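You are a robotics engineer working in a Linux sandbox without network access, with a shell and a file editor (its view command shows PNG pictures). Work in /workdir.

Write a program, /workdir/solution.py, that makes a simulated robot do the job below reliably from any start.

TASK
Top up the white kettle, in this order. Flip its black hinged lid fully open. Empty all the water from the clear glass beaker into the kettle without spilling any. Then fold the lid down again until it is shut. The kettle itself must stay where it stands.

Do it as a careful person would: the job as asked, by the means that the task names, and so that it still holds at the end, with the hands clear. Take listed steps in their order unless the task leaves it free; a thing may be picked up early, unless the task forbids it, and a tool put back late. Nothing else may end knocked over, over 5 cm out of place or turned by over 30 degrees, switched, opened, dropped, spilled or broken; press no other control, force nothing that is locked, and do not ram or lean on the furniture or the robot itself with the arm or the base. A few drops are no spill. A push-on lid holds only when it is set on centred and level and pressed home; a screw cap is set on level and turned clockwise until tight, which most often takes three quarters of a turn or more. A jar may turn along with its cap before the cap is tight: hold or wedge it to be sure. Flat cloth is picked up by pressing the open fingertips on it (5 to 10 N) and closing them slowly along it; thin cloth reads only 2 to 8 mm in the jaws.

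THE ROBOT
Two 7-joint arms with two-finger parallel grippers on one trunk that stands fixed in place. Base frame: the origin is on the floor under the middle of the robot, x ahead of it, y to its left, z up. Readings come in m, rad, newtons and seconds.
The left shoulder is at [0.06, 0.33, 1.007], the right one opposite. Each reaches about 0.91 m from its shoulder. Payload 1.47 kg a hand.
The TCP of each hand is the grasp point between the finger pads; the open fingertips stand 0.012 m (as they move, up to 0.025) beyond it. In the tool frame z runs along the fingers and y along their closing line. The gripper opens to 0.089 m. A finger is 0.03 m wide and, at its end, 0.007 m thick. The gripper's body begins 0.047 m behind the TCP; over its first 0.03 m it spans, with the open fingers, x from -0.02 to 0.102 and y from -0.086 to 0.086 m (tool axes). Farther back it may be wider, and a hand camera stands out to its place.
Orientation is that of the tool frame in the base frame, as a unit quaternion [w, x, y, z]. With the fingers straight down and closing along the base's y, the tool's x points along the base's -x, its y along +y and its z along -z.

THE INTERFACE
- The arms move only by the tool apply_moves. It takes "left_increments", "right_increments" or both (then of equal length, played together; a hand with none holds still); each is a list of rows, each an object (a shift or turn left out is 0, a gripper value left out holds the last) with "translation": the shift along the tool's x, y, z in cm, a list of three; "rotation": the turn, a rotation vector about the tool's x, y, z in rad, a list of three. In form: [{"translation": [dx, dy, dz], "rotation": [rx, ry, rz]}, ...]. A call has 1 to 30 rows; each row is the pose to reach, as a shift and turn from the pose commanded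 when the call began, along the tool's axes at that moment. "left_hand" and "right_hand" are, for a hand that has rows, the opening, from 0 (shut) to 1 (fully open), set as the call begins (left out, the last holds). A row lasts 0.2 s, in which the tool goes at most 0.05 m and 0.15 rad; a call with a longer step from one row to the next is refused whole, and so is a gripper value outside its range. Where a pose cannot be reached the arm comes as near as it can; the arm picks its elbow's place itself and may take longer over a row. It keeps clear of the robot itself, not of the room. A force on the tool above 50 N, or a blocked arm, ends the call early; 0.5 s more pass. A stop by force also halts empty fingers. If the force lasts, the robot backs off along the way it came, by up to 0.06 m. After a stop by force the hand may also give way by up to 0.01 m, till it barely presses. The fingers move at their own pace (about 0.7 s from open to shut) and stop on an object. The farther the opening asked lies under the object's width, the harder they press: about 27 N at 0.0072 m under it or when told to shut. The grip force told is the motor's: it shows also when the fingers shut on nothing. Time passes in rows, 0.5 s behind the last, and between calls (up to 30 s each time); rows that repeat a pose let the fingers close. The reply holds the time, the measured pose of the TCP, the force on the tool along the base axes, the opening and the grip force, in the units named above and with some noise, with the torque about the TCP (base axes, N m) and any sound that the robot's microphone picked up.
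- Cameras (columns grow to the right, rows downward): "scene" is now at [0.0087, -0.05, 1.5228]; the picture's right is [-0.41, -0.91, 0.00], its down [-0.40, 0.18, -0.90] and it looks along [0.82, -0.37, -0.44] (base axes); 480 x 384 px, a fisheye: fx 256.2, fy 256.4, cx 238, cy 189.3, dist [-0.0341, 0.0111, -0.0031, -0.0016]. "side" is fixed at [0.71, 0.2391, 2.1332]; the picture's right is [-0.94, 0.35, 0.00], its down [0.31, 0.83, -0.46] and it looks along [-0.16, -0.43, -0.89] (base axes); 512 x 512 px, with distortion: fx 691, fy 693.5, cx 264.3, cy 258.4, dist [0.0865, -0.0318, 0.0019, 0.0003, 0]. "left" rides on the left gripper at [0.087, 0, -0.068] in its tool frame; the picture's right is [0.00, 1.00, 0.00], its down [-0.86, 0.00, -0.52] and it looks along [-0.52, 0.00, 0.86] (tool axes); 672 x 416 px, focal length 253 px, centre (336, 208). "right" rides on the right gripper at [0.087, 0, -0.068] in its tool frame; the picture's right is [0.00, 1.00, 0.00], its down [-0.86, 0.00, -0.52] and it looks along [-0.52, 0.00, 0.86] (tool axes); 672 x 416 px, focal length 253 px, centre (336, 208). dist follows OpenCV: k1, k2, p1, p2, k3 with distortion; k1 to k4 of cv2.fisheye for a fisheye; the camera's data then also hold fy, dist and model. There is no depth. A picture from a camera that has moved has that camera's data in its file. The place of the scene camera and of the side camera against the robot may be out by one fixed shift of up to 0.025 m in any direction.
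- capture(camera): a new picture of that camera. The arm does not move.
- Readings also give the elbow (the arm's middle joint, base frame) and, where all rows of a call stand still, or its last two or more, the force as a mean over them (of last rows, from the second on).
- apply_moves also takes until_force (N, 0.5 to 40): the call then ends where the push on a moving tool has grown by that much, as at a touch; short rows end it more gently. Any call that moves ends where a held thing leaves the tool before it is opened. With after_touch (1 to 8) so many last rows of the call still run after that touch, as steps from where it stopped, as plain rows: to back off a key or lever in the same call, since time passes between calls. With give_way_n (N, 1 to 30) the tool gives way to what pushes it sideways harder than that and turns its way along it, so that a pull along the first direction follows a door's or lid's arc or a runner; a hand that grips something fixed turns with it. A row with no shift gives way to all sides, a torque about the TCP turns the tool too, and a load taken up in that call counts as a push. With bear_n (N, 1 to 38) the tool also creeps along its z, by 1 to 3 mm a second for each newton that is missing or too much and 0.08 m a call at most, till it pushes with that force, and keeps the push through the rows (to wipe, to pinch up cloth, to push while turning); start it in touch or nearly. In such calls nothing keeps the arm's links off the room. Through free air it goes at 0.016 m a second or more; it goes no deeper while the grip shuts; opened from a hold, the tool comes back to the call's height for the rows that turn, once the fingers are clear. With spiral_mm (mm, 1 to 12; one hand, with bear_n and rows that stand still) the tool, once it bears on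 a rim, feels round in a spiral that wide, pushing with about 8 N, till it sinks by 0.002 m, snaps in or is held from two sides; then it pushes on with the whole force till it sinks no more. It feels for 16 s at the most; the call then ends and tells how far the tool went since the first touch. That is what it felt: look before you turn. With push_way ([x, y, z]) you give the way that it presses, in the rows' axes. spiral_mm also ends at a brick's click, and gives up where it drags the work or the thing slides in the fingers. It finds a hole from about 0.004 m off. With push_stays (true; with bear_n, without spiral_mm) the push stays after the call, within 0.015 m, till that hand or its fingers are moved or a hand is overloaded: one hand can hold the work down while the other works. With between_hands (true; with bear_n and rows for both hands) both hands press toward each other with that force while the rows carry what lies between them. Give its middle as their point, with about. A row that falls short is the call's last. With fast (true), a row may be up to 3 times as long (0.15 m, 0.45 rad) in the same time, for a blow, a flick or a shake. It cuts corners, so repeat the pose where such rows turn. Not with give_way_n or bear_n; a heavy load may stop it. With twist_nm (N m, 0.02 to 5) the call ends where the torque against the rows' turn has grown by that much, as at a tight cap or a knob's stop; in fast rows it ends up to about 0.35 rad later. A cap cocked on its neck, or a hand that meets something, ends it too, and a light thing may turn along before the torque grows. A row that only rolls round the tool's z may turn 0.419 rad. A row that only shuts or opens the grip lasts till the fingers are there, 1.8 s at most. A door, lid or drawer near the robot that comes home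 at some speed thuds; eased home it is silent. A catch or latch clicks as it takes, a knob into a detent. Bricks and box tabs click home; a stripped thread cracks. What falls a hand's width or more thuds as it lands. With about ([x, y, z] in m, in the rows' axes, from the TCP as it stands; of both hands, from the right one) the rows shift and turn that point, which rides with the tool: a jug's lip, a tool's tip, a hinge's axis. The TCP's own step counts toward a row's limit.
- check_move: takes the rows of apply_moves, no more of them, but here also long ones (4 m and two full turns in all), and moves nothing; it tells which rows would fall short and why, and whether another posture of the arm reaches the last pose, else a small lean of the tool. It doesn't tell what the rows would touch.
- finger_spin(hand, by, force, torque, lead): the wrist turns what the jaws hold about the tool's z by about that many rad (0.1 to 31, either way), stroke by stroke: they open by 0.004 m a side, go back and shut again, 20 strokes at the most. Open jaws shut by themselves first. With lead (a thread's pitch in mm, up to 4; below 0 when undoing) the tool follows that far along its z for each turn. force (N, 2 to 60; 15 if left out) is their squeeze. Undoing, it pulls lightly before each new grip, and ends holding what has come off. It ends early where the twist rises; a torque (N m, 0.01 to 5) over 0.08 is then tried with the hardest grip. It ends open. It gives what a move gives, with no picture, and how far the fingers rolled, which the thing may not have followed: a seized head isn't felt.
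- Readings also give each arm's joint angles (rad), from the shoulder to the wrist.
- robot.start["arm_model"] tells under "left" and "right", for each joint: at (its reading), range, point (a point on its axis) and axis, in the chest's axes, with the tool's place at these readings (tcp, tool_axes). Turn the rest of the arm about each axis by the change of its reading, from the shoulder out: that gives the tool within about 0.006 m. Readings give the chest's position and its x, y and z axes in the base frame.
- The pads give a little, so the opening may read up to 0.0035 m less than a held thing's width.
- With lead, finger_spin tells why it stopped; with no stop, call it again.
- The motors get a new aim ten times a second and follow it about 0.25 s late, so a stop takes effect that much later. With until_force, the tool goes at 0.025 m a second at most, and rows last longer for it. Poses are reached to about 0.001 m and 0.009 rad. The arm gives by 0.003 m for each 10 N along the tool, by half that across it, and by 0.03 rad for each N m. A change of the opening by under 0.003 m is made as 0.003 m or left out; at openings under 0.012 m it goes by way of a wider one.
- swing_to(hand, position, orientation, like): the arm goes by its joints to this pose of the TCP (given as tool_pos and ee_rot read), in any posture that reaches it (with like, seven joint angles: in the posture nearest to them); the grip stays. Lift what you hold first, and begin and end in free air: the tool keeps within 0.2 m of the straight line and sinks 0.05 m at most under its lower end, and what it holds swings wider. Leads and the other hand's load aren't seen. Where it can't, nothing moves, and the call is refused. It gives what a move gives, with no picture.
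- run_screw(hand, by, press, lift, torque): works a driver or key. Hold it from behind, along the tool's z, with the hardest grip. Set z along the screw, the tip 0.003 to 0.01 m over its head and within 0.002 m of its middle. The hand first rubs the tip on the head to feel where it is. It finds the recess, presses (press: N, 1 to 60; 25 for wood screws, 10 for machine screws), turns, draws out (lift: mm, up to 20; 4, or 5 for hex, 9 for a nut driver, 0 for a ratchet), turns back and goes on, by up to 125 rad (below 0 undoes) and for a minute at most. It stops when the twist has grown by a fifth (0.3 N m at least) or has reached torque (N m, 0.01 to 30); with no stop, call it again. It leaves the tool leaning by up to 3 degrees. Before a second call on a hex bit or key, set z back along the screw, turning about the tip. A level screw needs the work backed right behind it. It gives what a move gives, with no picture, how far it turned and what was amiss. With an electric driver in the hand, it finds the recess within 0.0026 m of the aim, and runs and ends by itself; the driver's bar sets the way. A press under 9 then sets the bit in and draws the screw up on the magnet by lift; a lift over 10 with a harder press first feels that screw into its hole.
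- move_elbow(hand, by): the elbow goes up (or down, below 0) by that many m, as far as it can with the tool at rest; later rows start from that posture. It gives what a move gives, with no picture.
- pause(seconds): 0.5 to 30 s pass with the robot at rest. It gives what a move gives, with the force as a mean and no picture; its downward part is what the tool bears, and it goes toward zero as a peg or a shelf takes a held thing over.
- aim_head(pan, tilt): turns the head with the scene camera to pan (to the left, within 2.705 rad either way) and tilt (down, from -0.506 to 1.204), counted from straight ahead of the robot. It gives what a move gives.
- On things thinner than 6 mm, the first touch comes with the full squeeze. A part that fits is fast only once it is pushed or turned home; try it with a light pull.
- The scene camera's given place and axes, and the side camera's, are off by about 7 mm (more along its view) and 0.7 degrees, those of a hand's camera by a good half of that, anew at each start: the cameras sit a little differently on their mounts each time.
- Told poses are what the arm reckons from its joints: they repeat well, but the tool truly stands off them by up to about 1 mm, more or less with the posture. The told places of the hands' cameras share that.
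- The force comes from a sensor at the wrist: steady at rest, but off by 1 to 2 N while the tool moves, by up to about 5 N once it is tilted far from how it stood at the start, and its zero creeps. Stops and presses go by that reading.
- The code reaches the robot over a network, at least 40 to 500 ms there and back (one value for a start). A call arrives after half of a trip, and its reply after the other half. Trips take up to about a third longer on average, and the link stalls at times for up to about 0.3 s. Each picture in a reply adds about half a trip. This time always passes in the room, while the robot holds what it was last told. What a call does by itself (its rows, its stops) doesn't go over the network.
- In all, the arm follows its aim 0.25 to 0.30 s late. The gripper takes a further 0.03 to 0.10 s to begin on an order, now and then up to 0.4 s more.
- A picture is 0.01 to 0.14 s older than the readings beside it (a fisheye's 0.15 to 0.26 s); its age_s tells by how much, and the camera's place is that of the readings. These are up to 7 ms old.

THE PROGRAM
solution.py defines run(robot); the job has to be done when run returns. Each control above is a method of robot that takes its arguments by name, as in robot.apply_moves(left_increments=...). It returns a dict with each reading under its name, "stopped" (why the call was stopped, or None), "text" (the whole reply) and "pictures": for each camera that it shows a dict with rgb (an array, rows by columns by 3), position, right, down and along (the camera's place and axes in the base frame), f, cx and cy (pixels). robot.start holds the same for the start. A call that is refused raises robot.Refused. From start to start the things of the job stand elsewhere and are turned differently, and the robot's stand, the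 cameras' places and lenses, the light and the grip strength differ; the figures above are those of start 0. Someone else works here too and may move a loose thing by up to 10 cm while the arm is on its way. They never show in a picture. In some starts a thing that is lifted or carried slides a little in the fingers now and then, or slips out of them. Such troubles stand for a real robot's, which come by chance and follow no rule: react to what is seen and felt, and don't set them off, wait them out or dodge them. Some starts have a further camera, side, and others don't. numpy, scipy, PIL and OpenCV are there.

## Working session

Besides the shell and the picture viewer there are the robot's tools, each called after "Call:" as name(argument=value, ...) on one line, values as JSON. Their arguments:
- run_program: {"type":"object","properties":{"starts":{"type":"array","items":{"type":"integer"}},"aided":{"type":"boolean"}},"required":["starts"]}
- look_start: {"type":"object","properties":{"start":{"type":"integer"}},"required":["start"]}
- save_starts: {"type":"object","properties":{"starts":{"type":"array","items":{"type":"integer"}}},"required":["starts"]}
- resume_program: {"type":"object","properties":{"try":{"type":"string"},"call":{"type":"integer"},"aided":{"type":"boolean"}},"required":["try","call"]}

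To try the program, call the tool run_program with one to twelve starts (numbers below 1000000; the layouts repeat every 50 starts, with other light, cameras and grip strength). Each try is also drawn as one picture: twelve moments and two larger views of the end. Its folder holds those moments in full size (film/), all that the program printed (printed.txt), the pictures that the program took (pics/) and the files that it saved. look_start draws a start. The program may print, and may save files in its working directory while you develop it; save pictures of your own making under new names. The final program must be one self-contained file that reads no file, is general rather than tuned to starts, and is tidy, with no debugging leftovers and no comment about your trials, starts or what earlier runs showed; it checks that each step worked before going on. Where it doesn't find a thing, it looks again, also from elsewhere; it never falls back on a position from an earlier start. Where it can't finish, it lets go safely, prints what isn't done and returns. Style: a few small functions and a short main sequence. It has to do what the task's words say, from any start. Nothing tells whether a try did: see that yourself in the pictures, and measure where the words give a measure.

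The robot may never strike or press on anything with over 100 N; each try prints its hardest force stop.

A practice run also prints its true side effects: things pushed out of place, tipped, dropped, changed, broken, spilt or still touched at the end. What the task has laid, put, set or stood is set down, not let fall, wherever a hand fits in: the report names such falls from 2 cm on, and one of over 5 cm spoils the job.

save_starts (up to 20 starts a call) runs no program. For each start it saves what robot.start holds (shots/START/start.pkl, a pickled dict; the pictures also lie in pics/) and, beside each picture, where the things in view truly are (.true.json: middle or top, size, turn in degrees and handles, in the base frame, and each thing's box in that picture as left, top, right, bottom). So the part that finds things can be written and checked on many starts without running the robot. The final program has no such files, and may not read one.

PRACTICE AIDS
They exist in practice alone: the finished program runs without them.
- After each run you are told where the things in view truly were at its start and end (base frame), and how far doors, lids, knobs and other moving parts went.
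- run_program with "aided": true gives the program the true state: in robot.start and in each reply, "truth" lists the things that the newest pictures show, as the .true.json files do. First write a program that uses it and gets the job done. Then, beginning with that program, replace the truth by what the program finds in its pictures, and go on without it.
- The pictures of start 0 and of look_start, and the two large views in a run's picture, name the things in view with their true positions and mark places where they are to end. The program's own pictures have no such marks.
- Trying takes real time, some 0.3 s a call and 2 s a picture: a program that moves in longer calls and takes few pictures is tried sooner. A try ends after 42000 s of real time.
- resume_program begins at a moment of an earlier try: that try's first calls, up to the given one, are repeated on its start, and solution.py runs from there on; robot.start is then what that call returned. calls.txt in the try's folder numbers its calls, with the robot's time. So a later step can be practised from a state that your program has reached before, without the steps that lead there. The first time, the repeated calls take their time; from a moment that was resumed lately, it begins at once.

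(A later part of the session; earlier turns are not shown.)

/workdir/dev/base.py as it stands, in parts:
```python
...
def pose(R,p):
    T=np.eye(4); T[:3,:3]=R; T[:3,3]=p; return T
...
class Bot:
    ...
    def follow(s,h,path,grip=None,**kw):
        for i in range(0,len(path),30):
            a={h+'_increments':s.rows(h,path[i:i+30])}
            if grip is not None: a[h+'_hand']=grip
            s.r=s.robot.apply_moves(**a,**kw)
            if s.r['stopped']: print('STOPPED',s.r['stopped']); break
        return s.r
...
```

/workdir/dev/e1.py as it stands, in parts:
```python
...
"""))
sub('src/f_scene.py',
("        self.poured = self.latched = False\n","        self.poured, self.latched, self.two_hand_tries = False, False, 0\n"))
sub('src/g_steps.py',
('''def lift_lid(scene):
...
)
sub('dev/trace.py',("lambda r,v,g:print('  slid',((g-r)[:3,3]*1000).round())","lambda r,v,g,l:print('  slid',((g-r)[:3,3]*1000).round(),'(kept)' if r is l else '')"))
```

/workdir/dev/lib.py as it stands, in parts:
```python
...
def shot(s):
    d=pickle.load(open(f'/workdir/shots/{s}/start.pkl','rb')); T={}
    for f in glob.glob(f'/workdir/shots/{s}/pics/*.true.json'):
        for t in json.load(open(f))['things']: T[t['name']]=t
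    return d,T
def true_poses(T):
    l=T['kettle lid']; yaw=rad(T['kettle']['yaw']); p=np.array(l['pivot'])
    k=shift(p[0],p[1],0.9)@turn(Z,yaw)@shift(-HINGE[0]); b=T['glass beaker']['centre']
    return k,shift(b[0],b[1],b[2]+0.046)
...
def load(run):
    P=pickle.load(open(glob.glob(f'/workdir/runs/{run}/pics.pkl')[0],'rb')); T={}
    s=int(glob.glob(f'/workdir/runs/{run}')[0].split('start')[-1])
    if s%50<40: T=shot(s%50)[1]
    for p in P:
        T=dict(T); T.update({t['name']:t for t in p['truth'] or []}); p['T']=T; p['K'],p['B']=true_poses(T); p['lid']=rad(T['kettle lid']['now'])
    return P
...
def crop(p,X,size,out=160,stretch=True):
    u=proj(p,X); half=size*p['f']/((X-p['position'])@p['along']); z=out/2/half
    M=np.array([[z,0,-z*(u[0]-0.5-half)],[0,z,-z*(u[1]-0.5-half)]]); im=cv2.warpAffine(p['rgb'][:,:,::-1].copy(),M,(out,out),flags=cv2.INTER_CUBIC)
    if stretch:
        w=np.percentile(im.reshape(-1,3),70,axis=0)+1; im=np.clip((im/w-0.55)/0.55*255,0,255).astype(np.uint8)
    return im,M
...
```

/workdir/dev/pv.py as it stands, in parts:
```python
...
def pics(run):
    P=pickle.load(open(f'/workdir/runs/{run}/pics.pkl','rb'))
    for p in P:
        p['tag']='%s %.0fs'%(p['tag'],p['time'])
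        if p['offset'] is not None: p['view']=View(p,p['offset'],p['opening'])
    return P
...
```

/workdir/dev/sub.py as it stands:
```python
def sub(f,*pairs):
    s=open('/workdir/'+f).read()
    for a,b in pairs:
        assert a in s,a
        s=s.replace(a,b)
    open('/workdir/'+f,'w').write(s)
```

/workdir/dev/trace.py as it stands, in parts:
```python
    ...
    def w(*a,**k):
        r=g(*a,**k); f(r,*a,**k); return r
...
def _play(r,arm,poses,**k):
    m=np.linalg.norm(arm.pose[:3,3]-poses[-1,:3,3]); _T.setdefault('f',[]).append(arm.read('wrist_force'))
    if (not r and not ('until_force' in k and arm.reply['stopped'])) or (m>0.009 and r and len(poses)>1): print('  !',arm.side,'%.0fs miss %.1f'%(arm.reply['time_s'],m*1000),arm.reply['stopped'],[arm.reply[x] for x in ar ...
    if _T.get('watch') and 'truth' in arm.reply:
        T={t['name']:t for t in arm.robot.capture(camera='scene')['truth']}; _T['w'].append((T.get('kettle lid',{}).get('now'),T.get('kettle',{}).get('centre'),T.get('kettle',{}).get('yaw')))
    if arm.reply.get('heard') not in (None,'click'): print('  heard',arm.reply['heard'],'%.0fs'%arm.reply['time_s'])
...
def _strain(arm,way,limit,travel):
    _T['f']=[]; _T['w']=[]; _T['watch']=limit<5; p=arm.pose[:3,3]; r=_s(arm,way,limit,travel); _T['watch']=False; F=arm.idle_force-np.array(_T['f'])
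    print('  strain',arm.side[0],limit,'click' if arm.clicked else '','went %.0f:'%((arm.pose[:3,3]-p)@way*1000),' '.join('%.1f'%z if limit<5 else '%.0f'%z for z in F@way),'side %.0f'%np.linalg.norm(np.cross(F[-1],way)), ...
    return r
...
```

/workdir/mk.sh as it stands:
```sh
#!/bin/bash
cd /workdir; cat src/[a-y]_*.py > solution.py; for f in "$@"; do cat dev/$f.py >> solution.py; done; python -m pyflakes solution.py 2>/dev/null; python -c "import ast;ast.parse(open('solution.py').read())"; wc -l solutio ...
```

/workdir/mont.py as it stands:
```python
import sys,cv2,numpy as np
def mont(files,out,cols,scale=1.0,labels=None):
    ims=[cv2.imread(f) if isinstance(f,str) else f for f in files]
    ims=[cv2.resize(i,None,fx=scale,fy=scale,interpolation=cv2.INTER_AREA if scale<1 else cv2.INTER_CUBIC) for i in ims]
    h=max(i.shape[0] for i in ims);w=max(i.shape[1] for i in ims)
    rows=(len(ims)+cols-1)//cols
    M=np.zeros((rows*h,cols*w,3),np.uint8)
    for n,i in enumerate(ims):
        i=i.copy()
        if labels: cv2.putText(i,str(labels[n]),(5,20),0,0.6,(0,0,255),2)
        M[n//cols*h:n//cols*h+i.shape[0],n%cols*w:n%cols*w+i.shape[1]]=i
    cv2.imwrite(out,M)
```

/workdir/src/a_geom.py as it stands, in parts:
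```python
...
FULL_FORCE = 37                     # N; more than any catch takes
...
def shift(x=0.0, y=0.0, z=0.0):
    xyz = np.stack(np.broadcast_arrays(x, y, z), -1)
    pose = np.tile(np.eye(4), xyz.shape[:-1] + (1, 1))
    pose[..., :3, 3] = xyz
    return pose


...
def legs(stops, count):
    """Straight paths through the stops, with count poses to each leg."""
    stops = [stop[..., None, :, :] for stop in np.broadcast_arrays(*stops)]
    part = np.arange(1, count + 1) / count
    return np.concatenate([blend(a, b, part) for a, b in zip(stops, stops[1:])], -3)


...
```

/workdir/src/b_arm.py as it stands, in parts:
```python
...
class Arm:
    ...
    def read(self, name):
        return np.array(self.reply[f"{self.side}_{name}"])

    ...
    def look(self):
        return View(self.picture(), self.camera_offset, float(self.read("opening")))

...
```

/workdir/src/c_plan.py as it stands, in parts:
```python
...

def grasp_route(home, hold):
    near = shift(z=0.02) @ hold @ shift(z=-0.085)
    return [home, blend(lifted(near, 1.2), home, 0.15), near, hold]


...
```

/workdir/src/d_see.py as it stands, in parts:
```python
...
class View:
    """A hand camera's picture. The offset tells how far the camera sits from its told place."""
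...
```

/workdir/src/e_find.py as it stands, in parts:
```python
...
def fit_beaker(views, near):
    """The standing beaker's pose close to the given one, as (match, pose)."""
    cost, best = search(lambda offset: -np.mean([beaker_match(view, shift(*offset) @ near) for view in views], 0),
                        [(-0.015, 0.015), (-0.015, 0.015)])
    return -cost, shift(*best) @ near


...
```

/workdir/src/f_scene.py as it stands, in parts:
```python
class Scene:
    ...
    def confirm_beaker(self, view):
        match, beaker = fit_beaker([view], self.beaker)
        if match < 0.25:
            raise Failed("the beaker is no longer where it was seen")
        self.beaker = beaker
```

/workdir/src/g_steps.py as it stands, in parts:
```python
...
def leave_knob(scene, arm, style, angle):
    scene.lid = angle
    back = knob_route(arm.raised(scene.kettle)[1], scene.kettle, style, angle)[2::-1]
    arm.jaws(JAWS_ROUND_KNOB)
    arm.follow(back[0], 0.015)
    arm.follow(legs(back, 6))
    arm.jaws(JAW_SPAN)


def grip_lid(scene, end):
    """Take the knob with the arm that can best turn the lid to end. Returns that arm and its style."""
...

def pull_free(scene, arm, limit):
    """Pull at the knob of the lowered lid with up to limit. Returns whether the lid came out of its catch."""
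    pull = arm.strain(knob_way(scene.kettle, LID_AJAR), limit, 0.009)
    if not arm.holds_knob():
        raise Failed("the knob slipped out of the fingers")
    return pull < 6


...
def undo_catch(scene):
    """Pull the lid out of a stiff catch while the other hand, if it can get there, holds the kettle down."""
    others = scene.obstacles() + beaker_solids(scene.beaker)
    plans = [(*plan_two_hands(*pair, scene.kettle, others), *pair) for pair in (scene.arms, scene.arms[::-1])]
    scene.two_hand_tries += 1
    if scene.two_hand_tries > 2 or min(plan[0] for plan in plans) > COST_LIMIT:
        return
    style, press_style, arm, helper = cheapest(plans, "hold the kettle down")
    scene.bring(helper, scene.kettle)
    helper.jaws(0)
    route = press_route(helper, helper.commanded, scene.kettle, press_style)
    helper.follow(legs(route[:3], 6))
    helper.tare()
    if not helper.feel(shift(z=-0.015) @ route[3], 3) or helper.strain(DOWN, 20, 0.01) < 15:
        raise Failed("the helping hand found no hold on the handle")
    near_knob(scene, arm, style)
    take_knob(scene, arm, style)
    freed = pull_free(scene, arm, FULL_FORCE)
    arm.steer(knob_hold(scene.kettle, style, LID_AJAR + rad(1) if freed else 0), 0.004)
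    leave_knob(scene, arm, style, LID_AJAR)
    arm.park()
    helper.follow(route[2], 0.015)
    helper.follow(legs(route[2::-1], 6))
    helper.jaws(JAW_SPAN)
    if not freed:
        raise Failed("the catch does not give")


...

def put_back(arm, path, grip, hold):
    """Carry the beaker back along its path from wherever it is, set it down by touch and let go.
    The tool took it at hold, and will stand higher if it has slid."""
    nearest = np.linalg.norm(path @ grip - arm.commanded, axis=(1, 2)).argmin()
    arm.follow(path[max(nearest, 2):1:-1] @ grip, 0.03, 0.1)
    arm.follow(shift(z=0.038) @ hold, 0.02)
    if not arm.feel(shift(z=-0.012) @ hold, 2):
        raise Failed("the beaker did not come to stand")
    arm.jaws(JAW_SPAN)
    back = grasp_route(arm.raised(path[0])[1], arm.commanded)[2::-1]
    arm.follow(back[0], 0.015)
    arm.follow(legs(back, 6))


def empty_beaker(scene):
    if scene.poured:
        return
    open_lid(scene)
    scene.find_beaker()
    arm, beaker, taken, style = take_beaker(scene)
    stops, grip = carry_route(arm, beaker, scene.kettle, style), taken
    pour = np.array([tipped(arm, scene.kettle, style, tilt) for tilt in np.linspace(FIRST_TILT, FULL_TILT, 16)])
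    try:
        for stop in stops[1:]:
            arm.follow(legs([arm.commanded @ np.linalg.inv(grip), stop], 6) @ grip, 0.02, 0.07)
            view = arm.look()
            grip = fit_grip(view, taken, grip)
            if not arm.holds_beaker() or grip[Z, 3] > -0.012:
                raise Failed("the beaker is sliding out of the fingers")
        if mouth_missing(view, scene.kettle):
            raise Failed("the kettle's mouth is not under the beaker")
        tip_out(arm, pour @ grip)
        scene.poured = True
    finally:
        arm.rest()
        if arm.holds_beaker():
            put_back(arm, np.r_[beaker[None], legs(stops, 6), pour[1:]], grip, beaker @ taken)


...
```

Call:
run_program(starts=[31,34,35,39,38,37,79,82])

```text
start 31: the program ran to its end; ended at 261 s after 132 calls; force stops 0; side effects: none; picture: runs/032_start31/film.png
truly, at the start (base frame, m): kettle lid middle [0.618, 0.128, 1.099], turned to -0.0 degrees (shut 0.0, open 82.0); glass beaker middle [0.714, -0.111, 0.946], turned -177.0 degrees; kettle middle [0.636, 0.149, 0.998], turned 49.0 degrees
truly, at the end (base frame, m): kettle lid middle [0.617, 0.131, 1.099], turned to -0.0 degrees (shut 0.0, open 82.0); glass beaker middle [0.715, -0.111, 0.946], turned -178.0 degrees; kettle middle [0.637, 0.152, 0.998], turned 48.0 degrees
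truly, parts that move: kettle lid turns from 0 (shut) to 82 (open) degrees: -0 at the start, -0 to 82 on the way, -0 at the end; kettle switch turns from 0 (shut) to 14 (open) degrees: -0 at the start, -0 to -0 on the way, 0 at the end; capsule press lever turns from -50 (shut) to 0 (open) degrees: -50 at the start, -50 to -50 on the way, -50 at the end; compounding scale tare key slides from 0 (shut) to 2 (open) mm: -0 at the start, -0 to -0 on the way, -0 at the end
  K2 0.34 (0.617 0.126 49.0) lid 2.9
  B2 0.50 [ 0.715 -0.113]
survey True 58s
  plan turn the lid [ 0.  57.1] [[-1.15, 0.63, 0.63, 0.38], 'l']
  K1 0.39 (0.618 0.126 49.3) lid 1.2
  K3 0.35 (0.617 0.126 49.3) lid 1.3
  strain l 10  went 10: 0 1 2 3 3 5 5 7 -1 side 2 
  strain l 1.6  went 6: 0.3 0.3 0.1 0.1 0.3 0.5 0.5 2.4 side 3 
  K2 0.30 (0.616 0.128 47.9) lid 82.8
open_lid True 117s
  B2 0.50 [ 0.715 -0.113]
  plan pour [4.9 2.1] [[-0.33, 0.56, 0.58, 0.09, 0.82, 0.02, -0.01, -0.0, 0.0, 0.06], 'r']
  B1 0.41 [ 0.714 -0.111]
  slid [1. 0. 1.] 
  slid [1. 0. 1.] 
  slid [ 0.  0. -0.] 
  poured 1.20 N
  beaker after 1.20 N
empty_beaker True 203s
  K2 0.31 (0.616 0.128 47.8) lid 83.0
  plan turn the lid [ 0.  67.2] [[-1.37, 0.57, 0.57, 0.49], 'l']
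  K1 0.31 (0.621 0.131 49.2) lid 75.9
  K3 0.26 (0.617 0.128 47.9) lid 82.6
  strain l 37 click went 4: 3 5 6 8 7 side 3 
  K2 0.35 (0.617 0.129 47.9) lid 2.3
shut_lid True 258s
clear_hands True 261s
The kettle is topped up and shut.

start 34: the program ran to its end; ended at 325 s after 184 calls; force stops 0; side effects: none; picture: runs/032_start34/film.png
truly, at the start (base frame, m): kettle lid middle [0.543, 0.298, 1.099], turned to -0.0 degrees (shut 0.0, open 82.0); glass beaker middle [0.53, -0.066, 0.946], turned -94.0 degrees; kettle middle [0.569, 0.287, 0.998], turned -23.0 degrees
truly, at the end (base frame, m): kettle lid middle [0.545, 0.298, 1.099], turned to -0.0 degrees (shut 0.0, open 82.0); glass beaker middle [0.531, -0.065, 0.946], turned -94.0 degrees; kettle middle [0.571, 0.287, 0.998], turned -22.0 degrees
truly, parts that move: kettle lid turns from 0 (shut) to 82 (open) degrees: -0 at the start, -0 to 82 on the way, -0 at the end; kettle switch turns from 0 (shut) to 14 (open) degrees: -0 at the start, -0 to -0 on the way, 0 at the end; compounding scale tare key slides from 0 (shut) to 2 (open) mm: -0 at the start, -0 to -0 on the way, -0 at the end
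  K2 0.37 (0.541 0.301 -22.7) lid 2.6
  B2 0.49 [ 0.529 -0.067]
survey True 49s
  plan turn the lid [0.4 0.2] [[1.53, 0.36, 0.32, 0.15], 'r']
  K1 0.21 (0.539 0.298 -22.6) lid 0.9
  K3 0.25 (0.541 0.300 -22.2) lid 0.0
  strain r 10  went 3: 1 2 2 3 4 5 6 7 12 side 3 
  plan hold the kettle down [0.3 2.1] [[-0.53, 0.61, 0.61, 0.16], [0.68, 0.15, 0.16], 'l', 'r']
  strain r 20  went 0: 2 4 6 8 10 12 14 16 17 19 21 side 2 
  strain l 37  went 14: 3 5 7 9 11 0 side 4 
  plan turn the lid [0.5 0.2] [[1.54, 0.33, 0.32, 0.16], 'r']
  K1 0.19 (0.542 0.298 -21.1) lid 3.0
  K3 0.27 (0.541 0.300 -22.2) lid 2.0
  strain r 37  went 11: 2 4 3 3 3 3 side 1 
  strain r 1.6  went 2: 0.1 1.2 2.3 side 1 
  K2 0.29 (0.543 0.301 -22.6) lid 81.4
open_lid True 193s
  B2 0.50 [ 0.529 -0.067]
  plan pour [2.3 4.4] [[0.25, 0.47, 0.33, 0.24, 0.68, 0.02, -0.01, -0.03, -0.1, 0.04], 'l']
  B1 0.51 [ 0.533 -0.065]
  slid [-2. -0.  1.] 
  slid [-1. -0.  1.] 
  slid [-1. -0.  1.] 
  poured 0.70 N
  beaker after 1.00 N
empty_beaker True 275s
  K2 0.31 (0.544 0.301 -22.5) lid 81.3
  plan turn the lid [0.4 1.2] [[1.52, 0.27, 0.24, 0.34], 'l']
  K1 0.23 (0.545 0.300 -22.5) lid 77.4
  K3 0.28 (0.544 0.301 -22.5) lid 81.2
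  strain l 37 click went 6: 3 6 8 11 14 14 15 side 3 
  K2 0.37 (0.543 0.300 -21.9) lid 2.6
shut_lid True 322s
clear_hands True 325s
The kettle is topped up and shut.

start 35: the program ran to its end; ended at 272 s after 138 calls; force stops 0; side effects: none; picture: runs/032_start35/film.png
truly, at the start (base frame, m): kettle lid middle [0.62, 0.003, 1.099], turned to -0.0 degrees (shut 0.0, open 82.0); glass beaker middle [0.738, -0.217, 0.946], turned 161.0 degrees; kettle middle [0.612, 0.03, 0.998], turned 107.0 degrees
truly, at the end (base frame, m): kettle lid middle [0.618, 0.008, 1.099], turned to -0.0 degrees (shut 0.0, open 82.0); glass beaker middle [0.739, -0.216, 0.946], turned 163.0 degrees; kettle middle [0.611, 0.035, 0.998], turned 105.0 degrees
truly, parts that move: kettle lid turns from 0 (shut) to 82 (open) degrees: -0 at the start, -0 to 82 on the way, -0 at the end; kettle switch turns from 0 (shut) to 14 (open) degrees: -0 at the start, -0 to -0 on the way, 0 at the end; compounding scale tare key slides from 0 (shut) to 2 (open) mm: -0 at the start, -0 to -0 on the way, -0 at the end; tube crimper front jaw slides from -40 (shut) to 1 (open) mm: -33.2 at the start, -33.2 to -33.2 on the way, -33.2 at the end
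  K2 0.38 (0.622 0.002 106.2) lid 1.7
  B2 0.49 [ 0.737 -0.215]
survey True 59s
  plan turn the lid [0. 0.] [[-1.31, 0.69, 0.69, 0.48], 'r']
  K1 0.38 (0.621 0.001 106.8) lid 1.9
  K3 0.32 (0.622 0.001 106.5) lid 2.0
  strain r 10  went 10: 1 2 3 4 5 5 8 -1 side 2 
  strain r 1.6  went 7: 0.5 0.7 0.6 0.4 1.0 1.1 1.2 1.5 1.4 side 1 
  K2 0.35 (0.621 0.005 105.1) lid 79.0
open_lid True 121s
  B2 0.51 [ 0.738 -0.215]
  plan pour [16.9  4. ] [[-0.43, 0.69, 0.94, 0.49, 1.45, 0.06, -0.01, -0.03, -0.0, 0.04], 'r']
  B1 0.48 [ 0.739 -0.216]
  slid [ 1. -0.  1.] 
  slid [ 0. -0.  0.] 
  slid [ 1. -0.  0.] 
  poured 0.70 N
  beaker after 1.10 N
empty_beaker True 207s
  K2 0.39 (0.621 0.005 105.3) lid 79.0
  plan turn the lid [0. 0.] [[-1.35, 0.5, 0.5, 0.24], 'l']
  K1 0.32 (0.619 0.010 106.5) lid 76.8
  K3 0.32 (0.621 0.007 105.9) lid 78.2
  strain l 37 click went 12: 3 3 2 3 6 7 9 11 13 14 side 1 
  K2 0.37 (0.621 0.006 104.3) lid 1.2
shut_lid True 268s
clear_hands True 272s
The kettle is topped up and shut.

start 39: the program ran to its end; ended at 292 s after 135 calls; force stops 0; side effects: none; picture: runs/032_start39/film.png
truly, at the start (base frame, m): kettle lid middle [0.608, -0.073, 1.099], turned to -0.0 degrees (shut 0.0, open 82.0); glass beaker middle [0.564, -0.269, 0.946], turned 180.0 degrees; kettle middle [0.629, -0.055, 0.998], turned 42.0 degrees
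truly, at the end (base frame, m): kettle lid middle [0.607, -0.075, 1.099], turned to -0.0 degrees (shut 0.0, open 82.0); glass beaker middle [0.563, -0.269, 0.946], turned 178.0 degrees; kettle middle [0.628, -0.057, 0.998], turned 40.0 degrees
truly, parts that move: kettle lid turns from 0 (shut) to 82 (open) degrees: -0 at the start, -0 to 82 on the way, -0 at the end; kettle switch turns from 0 (shut) to 14 (open) degrees: -0 at the start, -0 to -0 on the way, 0 at the end; compounding scale tare key slides from 0 (shut) to 2 (open) mm: -0 at the start, -0 to -0 on the way, -0 at the end
  K2 0.40 (0.604 -0.075 42.4) lid 0.0
  B2 0.50 [ 0.562 -0.268]
survey True 57s
  plan turn the lid [0.  3.5] [[-1.1, 0.59, 0.59, 0.39], 'l']
  K1 0.35 (0.607 -0.075 42.5) lid 1.5
  K3 0.29 (0.604 -0.075 42.2) lid 0.1
  strain l 10  went 10: 0 2 4 6 -3 -1 1 2 3 3 side 4 
  strain l 1.6  went 4: 0.8 0.9 1.0 1.4 1.6 side 2 
  K2 0.32 (0.602 -0.076 41.1) lid 81.0
open_lid True 129s
  B2 0.51 [ 0.562 -0.267]
  plan pour [4.9 2.5] [[0.75, 0.44, 0.37, 0.31, 0.78, 0.03, -0.01, -0.0, -0.01, 0.08], 'r']
  B1 0.42 [ 0.563 -0.268]
  slid [ 1. -0. -0.] 
  slid [ 1. -0. -0.] 
  slid [ 1. -0. -1.] 
  poured 1.20 N
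  beaker after 1.10 N
empty_beaker True 215s
  K2 0.30 (0.602 -0.077 41.2) lid 81.1
  plan turn the lid [0.  4.9] [[-0.88, 0.41, 0.41, 0.34], 'l']
  K1 0.31 (0.606 -0.072 41.0) lid 84.2
  K3 0.23 (0.602 -0.076 40.9) lid 80.9
  strain l 37 click went 8: 1 2 2 3 5 7 8 10 10 side 2 
  K2 0.40 (0.602 -0.077 40.7) lid 0.0
shut_lid True 288s
clear_hands True 292s
The kettle is topped up and shut.

start 38: the program ran to its end; ended at 257 s after 127 calls; force stops 0; side effects: none; picture: runs/032_start38/film.png
truly, at the start (base frame, m): kettle lid middle [0.718, 0.06, 1.099], turned to -0.0 degrees (shut 0.0, open 82.0); glass beaker middle [0.744, -0.226, 0.946], turned 96.0 degrees; kettle middle [0.69, 0.066, 0.998], turned 170.0 degrees
truly, at the end (base frame, m): kettle lid middle [0.722, 0.061, 1.099], turned to -0.0 degrees (shut 0.0, open 82.0); glass beaker middle [0.745, -0.226, 0.946], turned 89.0 degrees; kettle middle [0.694, 0.067, 0.998], turned 170.0 degrees
truly, parts that move: kettle lid turns from 0 (shut) to 82 (open) degrees: -0 at the start, -0 to 82 on the way, -0 at the end; kettle switch turns from 0 (shut) to 14 (open) degrees: -0 at the start, -0 to -0 on the way, 0 at the end; compounding scale tare key slides from 0 (shut) to 2 (open) mm: -0 at the start, -0 to -0 on the way, -0 at the end; tube crimper front jaw slides from -40 (shut) to 1 (open) mm: -33.2 at the start, -33.2 to -33.2 on the way, -33.2 at the end; tube crimper lever turns from -50 (shut) to 0 (open) degrees: -50 at the start, -50 to -50 on the way, -50 at the end
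  K2 0.31 (0.724 0.061 170.5) lid 3.8
  B2 0.45 [ 0.746 -0.229]
survey True 59s
  plan turn the lid [0.2 0.2] [[-3.62, 0.95, 1.2, 0.29], 'l']
  K1 0.37 (0.724 0.060 169.7) lid 1.1
  K3 0.31 (0.724 0.060 169.9) lid 1.9
  strain l 10  went 10: 0 1 1 2 3 6 -1 side 1 
  strain l 1.6  went 2: -0.5 -0.1 2.4 side 1 
  K2 0.37 (0.725 0.061 169.7) lid 80.1
open_lid True 111s
  B2 0.46 [ 0.745 -0.229]
  plan pour [19.2  6.5] [[-0.41, 0.48, 0.49, 0.03, 1.45, 0.14, -0.0, -0.01, -0.1, 0.01], 'r']
  B1 0.44 [ 0.745 -0.228]
  slid [1. 0. 0.] 
  slid [1. 0. 0.] 
  slid [ 1.  0. -0.] 
  poured 1.00 N
  beaker after 0.70 N
empty_beaker True 196s
  K2 0.35 (0.725 0.061 170.6) lid 80.0
  plan turn the lid [0.2 1.3] [[2.54, 0.92, 1.13, 0.59], 'l']
  K1 0.29 (0.726 0.058 168.8) lid 87.0
  K3 0.31 (0.725 0.061 170.5) lid 80.2
  strain l 37 click went 6: 0 1 3 4 6 6 7 side 3 
  K2 0.29 (0.728 0.062 170.5) lid 3.9
shut_lid True 253s
clear_hands True 257s
The kettle is topped up and shut.

start 37: the program ran to its end; ended at 396 s after 182 calls; force stops 0; side effects: none; picture: runs/032_start37/film.png
truly, at the start (base frame, m): kettle lid middle [0.678, 0.191, 1.099], turned to -0.0 degrees (shut 0.0, open 82.0); glass beaker middle [0.837, -0.201, 0.946], turned -134.0 degrees; kettle middle [0.656, 0.208, 0.998], turned 144.0 degrees
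truly, at the end (base frame, m): kettle lid middle [0.682, 0.188, 1.099], turned to -0.0 degrees (shut 0.0, open 82.0); glass beaker middle [0.838, -0.2, 0.946], turned -134.0 degrees; kettle middle [0.66, 0.205, 0.998], turned 142.0 degrees
truly, parts that move: kettle lid turns from 0 (shut) to 82 (open) degrees: -0 at the start, -0 to 82 on the way, -0 at the end; kettle switch turns from 0 (shut) to 14 (open) degrees: -0 at the start, -0 to -0 on the way, 0 at the end; tube crimper lever turns from -50 (shut) to 0 (open) degrees: -50 at the start, -50 to -50 on the way, -50 at the end; compounding scale tare key slides from 0 (shut) to 2 (open) mm: -0 at the start, -0 to -0 on the way, -0 at the end; tube crimper front jaw slides from -40 (shut) to 1 (open) mm: -33.2 at the start, -33.2 to -33.2 on the way, -33.2 at the end; tube crimper rear jaw slides from -40 (shut) to 1 (open) mm: -33.2 at the start, -33.2 to -33.2 on the way, -33.2 at the end
  K2 0.41 (0.681 0.189 143.6) lid 1.8
  B2 0.46 [ 0.836 -0.201]
survey True 64s
  plan turn the lid [0.1 1.2] [[-3.09, 1.16, 1.31, 0.24], 'l']
  K1 0.41 (0.683 0.189 143.8) lid 0.3
  K3 0.40 (0.682 0.189 143.6) lid 1.1
  strain l 10  went 0: 1 4 6 8 9 10 side 4 
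  plan hold the kettle down [62.2  0.1] [[-1.2, 0.38, 0.31, 0.44], [-0.02, 0.73, 0.18], 'r', 'l']
  strain l 20  went 0: 2 4 6 8 10 12 14 16 18 20 side 4 
  strain r 37  went 23: 3 6 8 9 11 12 14 15 -3 side 2 
  plan turn the lid [0.1 1.1] [[-3.1, 1.19, 1.32, 0.24], 'l']
  K1 0.42 (0.684 0.189 144.1) lid 3.0
  K3 0.36 (0.682 0.189 143.6) lid 1.4
  strain l 37  went 10: 1 1 1 1 1 side 1 
  strain l 1.6  went 2: 0.9 1.9 side 2 
  K2 0.48 (0.683 0.187 142.9) lid 79.5
open_lid True 233s
  B2 0.47 [ 0.836 -0.201]
  plan pour [36.1  6.3] [[-0.35, 0.35, -0.09, -0.12, 1.49, 0.14, -0.01, 0.03, -0.06, 0.03], 'r']
  B1 0.37 [ 0.836 -0.201]
  slid [ 1. -0. -1.] 
  slid [ 1. -0. -2.] 
  slid [ 1. -0. -2.] (kept)
  poured 1.10 N
  beaker after 0.60 N
empty_beaker True 327s
  K2 0.48 (0.683 0.187 142.8) lid 79.4
  plan turn the lid [0.  0.1] [[3.42, 1.15, 1.17, 0.21], 'l']
  K1 0.36 (0.684 0.188 142.5) lid 82.4
  K3 0.42 (0.684 0.187 142.7) lid 81.0
  strain l 37 click went 6: 0 1 4 6 8 10 12 15 14 side 3 
  K2 0.41 (0.685 0.186 142.5) lid 1.2
shut_lid True 392s
clear_hands True 396s
The kettle is topped up and shut.

start 79: the program ran to its end; ended at 264 s after 138 calls; force stops 0; side effects: none; picture: runs/032_start79/film.png
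truly, at the start (base frame, m): kettle lid middle [0.67, 0.208, 1.099], turned to -0.0 degrees (shut 0.0, open 82.0); glass beaker middle [0.568, -0.106, 0.946], turned 150.0 degrees; kettle middle [0.646, 0.192, 0.998], turned -145.0 degrees
truly, at the end (base frame, m): kettle lid middle [0.673, 0.208, 1.099], turned to -0.0 degrees (shut 0.0, open 82.0); glass beaker middle [0.57, -0.104, 0.946], turned 147.0 degrees; kettle middle [0.65, 0.192, 0.998], turned -144.0 degrees
truly, parts that move: kettle lid turns from 0 (shut) to 82 (open) degrees: -0 at the start, -0 to 82 on the way, -0 at the end; kettle switch turns from 0 (shut) to 14 (open) degrees: -0 at the start, -0 to -0 on the way, 0 at the end; compounding scale tare key slides from 0 (shut) to 2 (open) mm: -0 at the start, -0 to -0 on the way, -0 at the end; capsule press lever turns from -50 (shut) to 0 (open) degrees: -50 at the start, -50 to -50 on the way, -50 at the end
  K2 0.31 (0.674 0.211 -144.9) lid 3.2
  B2 0.46 [ 0.567 -0.109]
survey True 55s
  plan turn the lid [0.  1.1] [[2.65, 1.13, 1.13, 0.08], 'l']
  K1 0.39 (0.675 0.212 -144.7) lid 0.0
  K3 0.32 (0.674 0.212 -144.9) lid 0.9
  strain l 10  went 9: -0 2 5 7 9 -0 0 -0 1 1 2 side 4 
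  strain l 1.6  went 5: 0.4 0.9 1.2 1.1 1.3 0.8 1.2 3.2 side 3 
  K2 0.31 (0.675 0.212 -145.4) lid 79.9
open_lid True 116s
  B2 0.46 [ 0.567 -0.109]
  plan pour [ 5.2 11. ] [[0.46, 0.35, -0.92, -0.12, -0.56, 0.11, -0.01, 0.04, -0.03, 0.12], 'l']
  B1 0.50 [ 0.57  -0.104]
  slid [0. 0. 0.] (kept)
  slid [-2. -0. -1.] 
  slid [-1.  0. -1.] 
  poured 1.10 N
  beaker after 1.00 N
empty_beaker True 206s
  K2 0.31 (0.674 0.211 -145.5) lid 79.7
  plan turn the lid [0. 1.] [[1.25, 0.47, 0.47, 0.55], 'l']
  K1 0.34 (0.671 0.205 -146.3) lid 80.5
  K3 0.22 (0.674 0.210 -145.1) lid 79.0
  strain l 37 click went 10: 2 3 2 3 5 8 9 12 14 15 side 3 
  K2 0.31 (0.677 0.211 -144.1) lid 3.2
shut_lid True 260s
clear_hands True 264s
The kettle is topped up and shut.

start 82: the program ran to its end; ended at 295 s after 153 calls; force stops 0; side effects: none; picture: runs/032_start82/film.png
truly, at the start (base frame, m): kettle lid middle [0.684, 0.172, 1.099], turned to -0.0 degrees (shut 0.0, open 82.0); glass beaker middle [0.607, -0.266, 0.946], turned 160.0 degrees; kettle middle [0.658, 0.18, 0.998], turned 164.0 degrees
truly, at the end (base frame, m): kettle lid middle [0.689, 0.171, 1.099], turned to -0.0 degrees (shut 0.0, open 82.0); glass beaker middle [0.62, -0.253, 0.946], turned 158.0 degrees; kettle middle [0.662, 0.179, 0.998], turned 164.0 degrees
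truly, parts that move: kettle lid turns from 0 (shut) to 82 (open) degrees: -0 at the start, -0 to 82 on the way, -0 at the end; kettle switch turns from 0 (shut) to 14 (open) degrees: -0 at the start, -0 to -0 on the way, 0 at the end; compounding scale tare key slides from 0 (shut) to 2 (open) mm: -0 at the start, -0 to -0 on the way, -0 at the end
  K2 0.29 (0.690 0.171 164.5) lid 4.3
  B2 0.50 [ 0.609 -0.266]
survey True 54s
  plan turn the lid [0.1 0.7] [[3.28, 1.14, 1.27, 0.52], 'l']
  K1 0.43 (0.691 0.171 164.1) lid 0.1
  K3 0.31 (0.691 0.171 164.1) lid 1.2
  strain l 10  went 12: 1 5 7 8 10 -1 side 2 
  strain l 1.6  went 1: -0.2 0.8 2.8 side 0 
  K2 0.38 (0.693 0.169 164.0) lid 79.9
open_lid True 103s
  B2 0.49 [ 0.608 -0.267]
  plan pour [6.4 6.4] [[-0.62, 0.39, 0.26, -0.04, 1.36, 0.14, -0.0, -0.05, -0.08, 0.09], 'r']
  B1 0.43 [ 0.609 -0.267]
  ! right 135s miss 173.6 stopped in row 8 (right hand): the held thing left the tool; the commanded pose is now the measured one [] [ 0.1 -0.1  0.1]
empty_beaker: the right arm stopped short (stopped in row 8 (right hand): the held thing left the tool; the commanded pose is now the measured one)
  K2 0.38 (0.693 0.170 164.1) lid 80.0
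  B2 0.50 [ 0.62  -0.254]
  plan pour [6.5 6.6] [[-0.01, 0.52, 0.86, -0.1, 0.82, 0.15, -0.01, -0.09, -0.09, 0.0], 'l']
  B1 0.44 [ 0.621 -0.255]
  slid [-4. -0. -0.] 
  slid [-3.  0. -1.] 
  slid [-4. -0. -1.] 
  poured 1.20 N
  beaker after 1.30 N
empty_beaker True 242s
  K2 0.34 (0.693 0.169 164.1) lid 79.8
  plan turn the lid [0.  2.6] [[-3.07, 1.13, 1.22, 0.07], 'l']
  K1 0.33 (0.694 0.170 164.1) lid 84.7
  K3 0.33 (0.693 0.170 163.5) lid 80.0
  strain l 37 click went 6: -1 0 2 3 5 7 9 8 side 3 
  K2 0.31 (0.694 0.170 164.0) lid 4.1
shut_lid True 292s
clear_hands True 295s
The kettle is topped up and shut.
```

```bash
cd /workdir/dev; export OMP_NUM_THREADS=1; cat > ba.py <<'EOF'
from lib import *
rows=[]
for r in sorted(glob.glob(f'/workdir/runs/{sys.argv[1]}_*')):
    P=pickle.load(open(r+'/pics.pkl','rb')); H=[p for p in P if 0.06<p['opening']<0.075]
    t=H[-1]['time']; b=[p for p in H if p['time']<t-5][-1]
    ims=[cv2.resize(p['rgb'][130:416,170:500,::-1],(320,277)) for p in(b,H[-1])]
    cv2.putText(ims[0],r.split('_')[-1]+' before',(4,16),0,0.55,(0,0,255),2); cv2.putText(ims[1],'after',(4,16),0,0.55,(0,0,255),2)
    rows.append(np.hstack(ims))
if len(rows)%2: rows.append(rows[0]*0)
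cv2.imwrite('/workdir/v/ba.png',np.vstack([np.hstack(rows[i:i+2]) for i in range(0,len(rows),2)]))
EOF
python ba.py 032
```

```text
(no output)
```

View /workdir/v/ba.png

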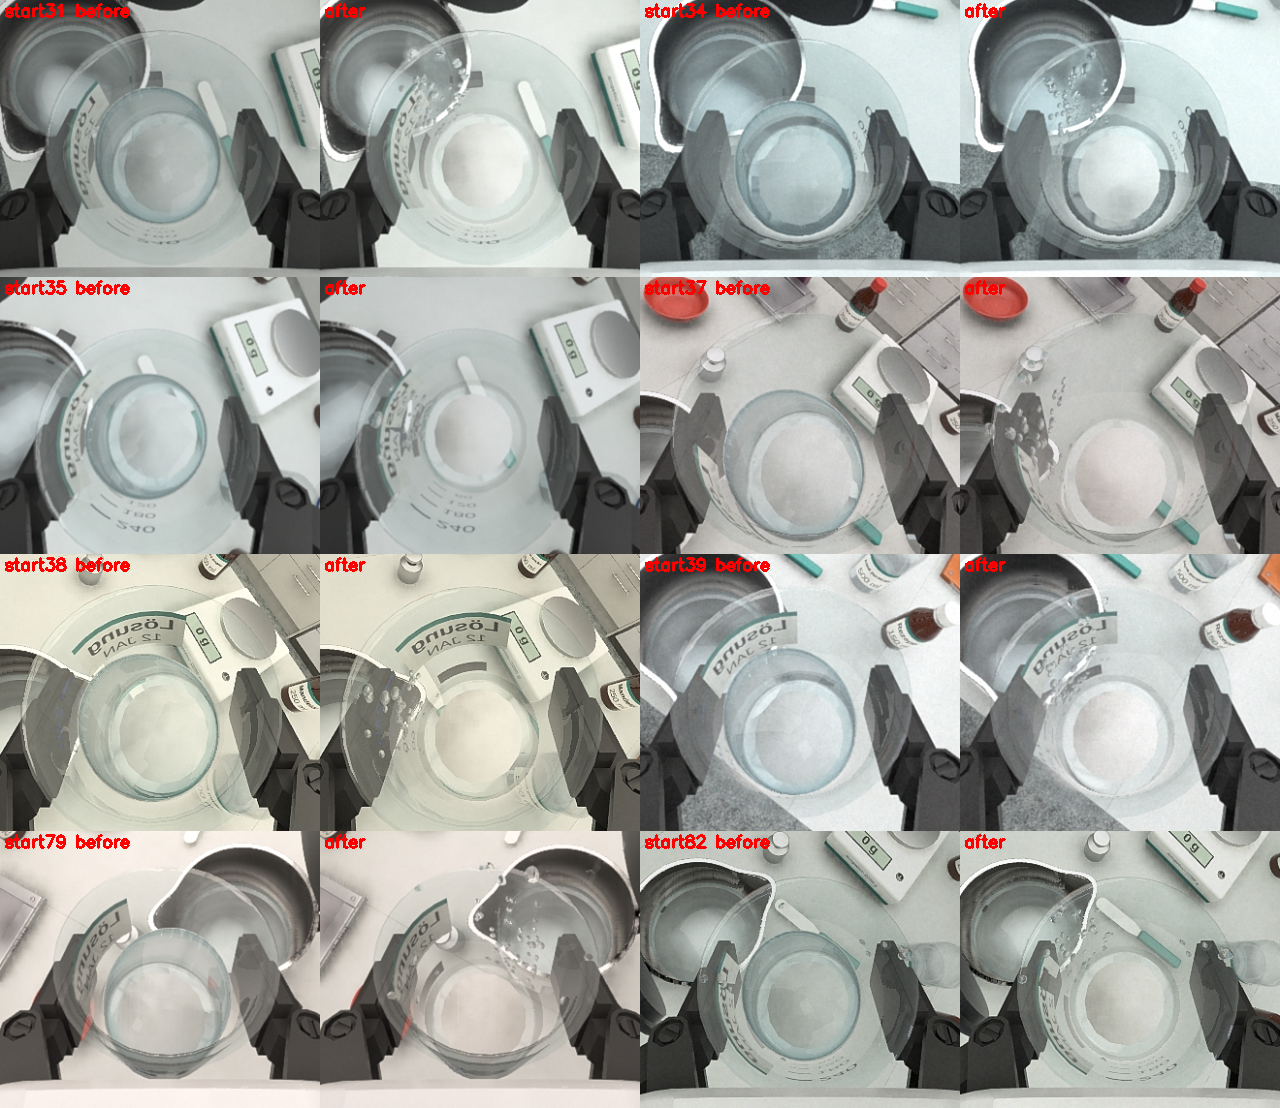

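```bash
cd /workdir/dev; export OMP_NUM_THREADS=1; cat > af.py <<'EOF'
from lib import *
ims=[]
for r in sys.argv[1:]:
    P=pickle.load(open(f'/workdir/runs/{r}/pics.pkl','rb')); i=max(i for i,p in enumerate(P) if 0.06<p['opening']<0.075)
    K,B=true_poses(shot(int(r.split('start')[1])%50)[1])
    row=[cv2.resize(P[i]['rgb'][60:416,160:516,::-1],(420,420),interpolation=cv2.INTER_CUBIC)]+[crop(p,K[:3,3]+(0,0,0.12),0.16,420,False)[0] for p in P[i+1:i+3]]
    cv2.putText(row[0],r,(4,16),0,0.55,(0,0,255),2); ims.append(np.hstack(row))
cv2.imwrite('/workdir/v/af.png',np.vstack(ims))
EOF
python af.py 032_start79 032_start82 032_start37
```

```text
(no output)
```

View /workdir/v/af.png

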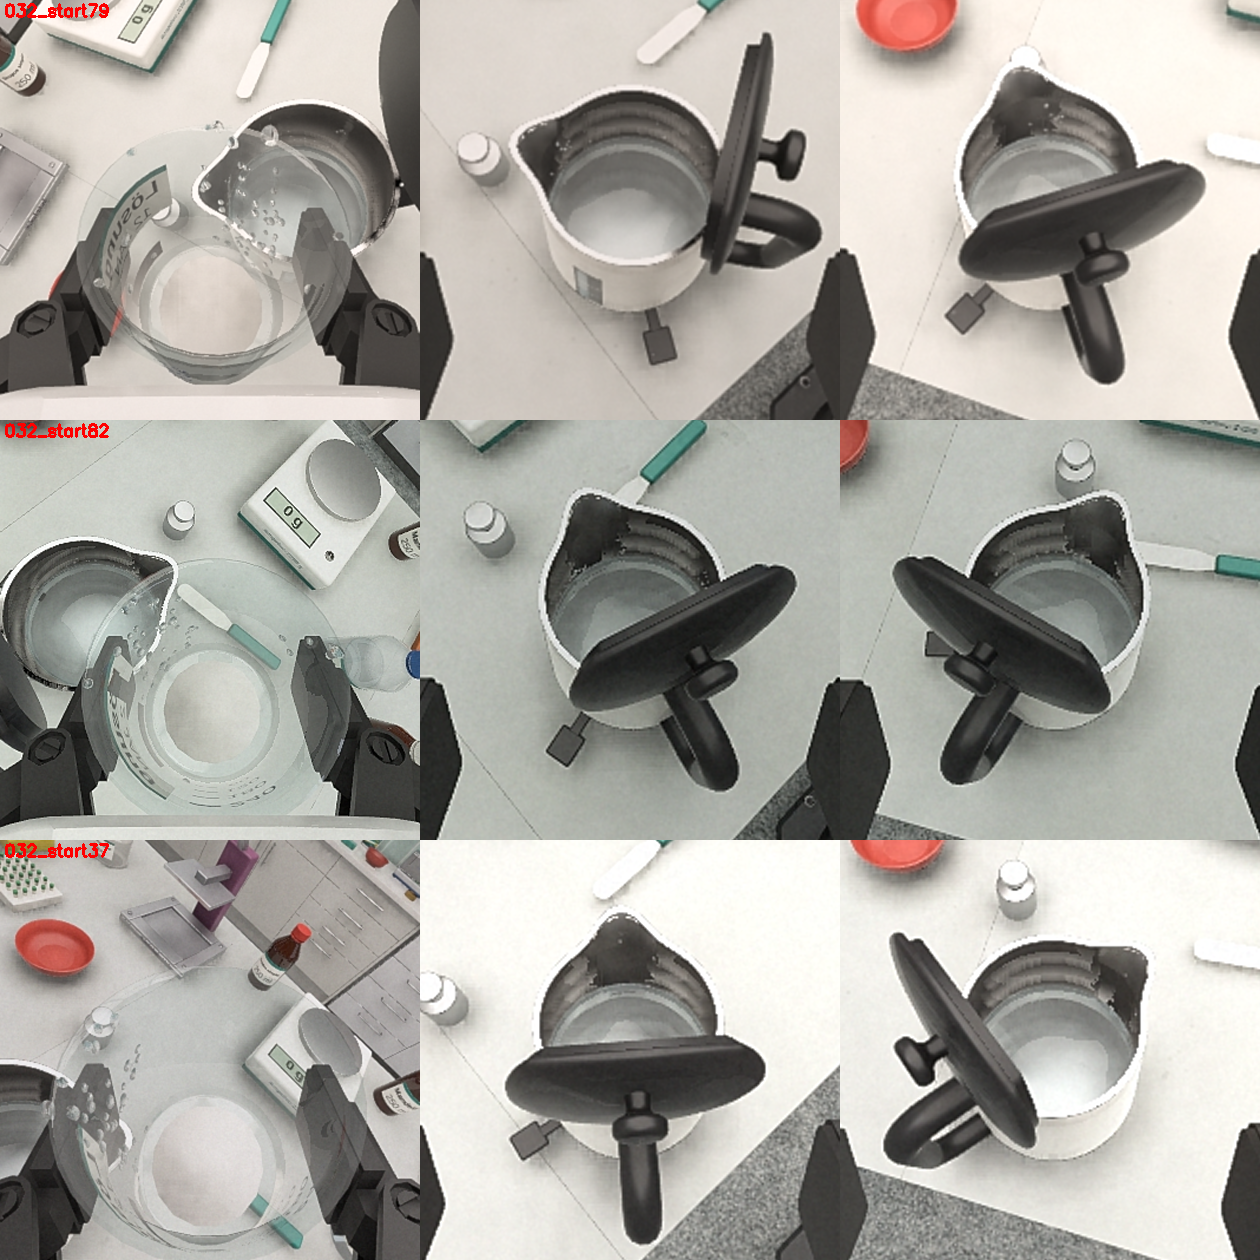

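```bash
cd /workdir/dev; export OMP_NUM_THREADS=1; python - <<'EOF'
from sub import sub
sub('src/c_plan.py',("""def grasp_route(home, hold):
    near = shift(z=0.02) @ hold @ shift(z=-0.085)
""","""def grasp_route(home, hold):
    \"\"\"The stops from home to the beaker; up to the last but one the fingers stay above its rim.\"\"\"
    near = shift(z=0.04) @ hold @ shift(z=-0.085)
"""))
sub('src/g_steps.py',
("def pull_free(scene, arm, limit):","def pull_free(scene, arm, limit, travel=0.009):"),
("LID_AJAR), limit, 0.009)","LID_AJAR), limit, travel)"),
("pull_free(scene, arm, FULL_FORCE)","pull_free(scene, arm, FULL_FORCE, 0.013)"),
("def put_back(arm, path, grip, hold):","def put_back(scene, arm, path, grip, hold):"),
("""    arm.follow(back[0], 0.015)
    arm.follow(legs(back, 6))


def empty""","""    arm.follow(back[0], 0.015)
    scene.confirm_beaker(arm.look())
    arm.follow(legs(back, 6))


def empty"""),
("put_back(arm, np.r_","put_back(scene, arm, np.r_"))
sub('src/f_scene.py',("the beaker is no longer where it was seen","the beaker does not stand where it should"))
sub('dev/trace.py',("_T.setdefault('f',[]).append(arm.read('wrist_force'))","_T.setdefault('f',[]).append(arm.read('wrist_force')); _T.setdefault('p',[]).append(arm.pose[:3,3])"),
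("_T['f']=[]; _T['w']=[];","_T['f']=[]; _T['p']=[]; _T['w']=[];"),
("[w[0] for w in _T['w']] or '')","[w[0] for w in _T['w']] or '',((np.array(_T['p'])-p)@way*1000).round() if travel==0.013 else '')"))
EOF
cat > tmoved.py <<'EOF'
from lib import *
rng=np.random.default_rng(1); bad=0; n=0; worst=[]
for r in sorted(glob.glob('/workdir/runs/03[12]_*'))+sorted(glob.glob('/workdir/runs/%s_*'%sys.argv[1]) if sys.argv[1:] else []):
    P=pickle.load(open(r+'/pics.pkl','rb')); i=min(i for i,p in enumerate(P) if 0.06<p['opening']<0.075)-1
    K,B=true_poses(shot(int(r.split('start')[1])%50)[1]); v=View(P[i],P[i]['offset'],P[i]['opening'])
    m0,B=fit_beaker([v],B); out=[]
    for d in(0.02,0.025,0.03,0.04,0.05,0.06,0.07,0.08,0.1):
        best=0
        for a in rng.uniform(0,6.3,5):
            m,b=fit_beaker([v],shift(d*np.cos(a),d*np.sin(a))@B); e=np.linalg.norm((b-B)[:2,3])
            if e>0.005: best=max(best,m); worst.append((m,e))
        out.append(best)
    print(r[14:],'%.2f'%m0,np.round(out,2),flush=True)
print(np.array(sorted(worst)[-8:]))
EOF
python tmoved.py; cd ..; ./mk.sh trace
```

```text
031_start12 0.48 [0.   0.16 0.12 0.04 0.   0.   0.   0.01 0.  ]
031_start14 0.49 [0.07 0.07 0.11 0.04 0.04 0.04 0.   0.   0.  ]
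031_start16 0.42 [0.22 0.22 0.1  0.03 0.   0.   0.   0.   0.  ]
031_start17 0.41 [0.12 0.21 0.15 0.   0.01 0.   0.   0.   0.  ]
031_start19 0.44 [0.17 0.08 0.08 0.07 0.02 0.   0.   0.   0.01]
031_start23 0.50 [0.17 0.13 0.06 0.06 0.   0.   0.   0.   0.  ]
031_start24 0.49 [0.   0.08 0.11 0.01 0.   0.   0.   0.   0.03]
031_start26 0.43 [0.   0.09 0.07 0.06 0.   0.   0.   0.   0.  ]
032_start31 0.41 [0.   0.1  0.07 0.03 0.   0.01 0.   0.   0.  ]
032_start34 0.50 [0.15 0.09 0.01 0.08 0.03 0.09 0.09 0.   0.02]
032_start35 0.48 [0.09 0.19 0.09 0.   0.   0.   0.   0.   0.  ]
032_start37 0.37 [0.   0.1  0.1  0.04 0.02 0.02 0.02 0.   0.15]
032_start38 0.44 [0.07 0.14 0.07 0.04 0.03 0.   0.   0.   0.  ]
032_start39 0.42 [0.15 0.12 0.1  0.02 0.02 0.   0.   0.   0.04]
032_start79 0.50 [0.13 0.15 0.12 0.04 0.   0.   0.   0.03 0.04]
032_start82 0.44 [0.   0.1  0.12 0.03 0.   0.   0.   0.   0.  ]
[[0.174 0.006]
 [0.175 0.006]
 [0.175 0.006]
 [0.194 0.005]
 [0.209 0.008]
 [0.213 0.006]
 [0.217 0.006]
 [0.218 0.005]]
1144 solution.py
07:56:18
```

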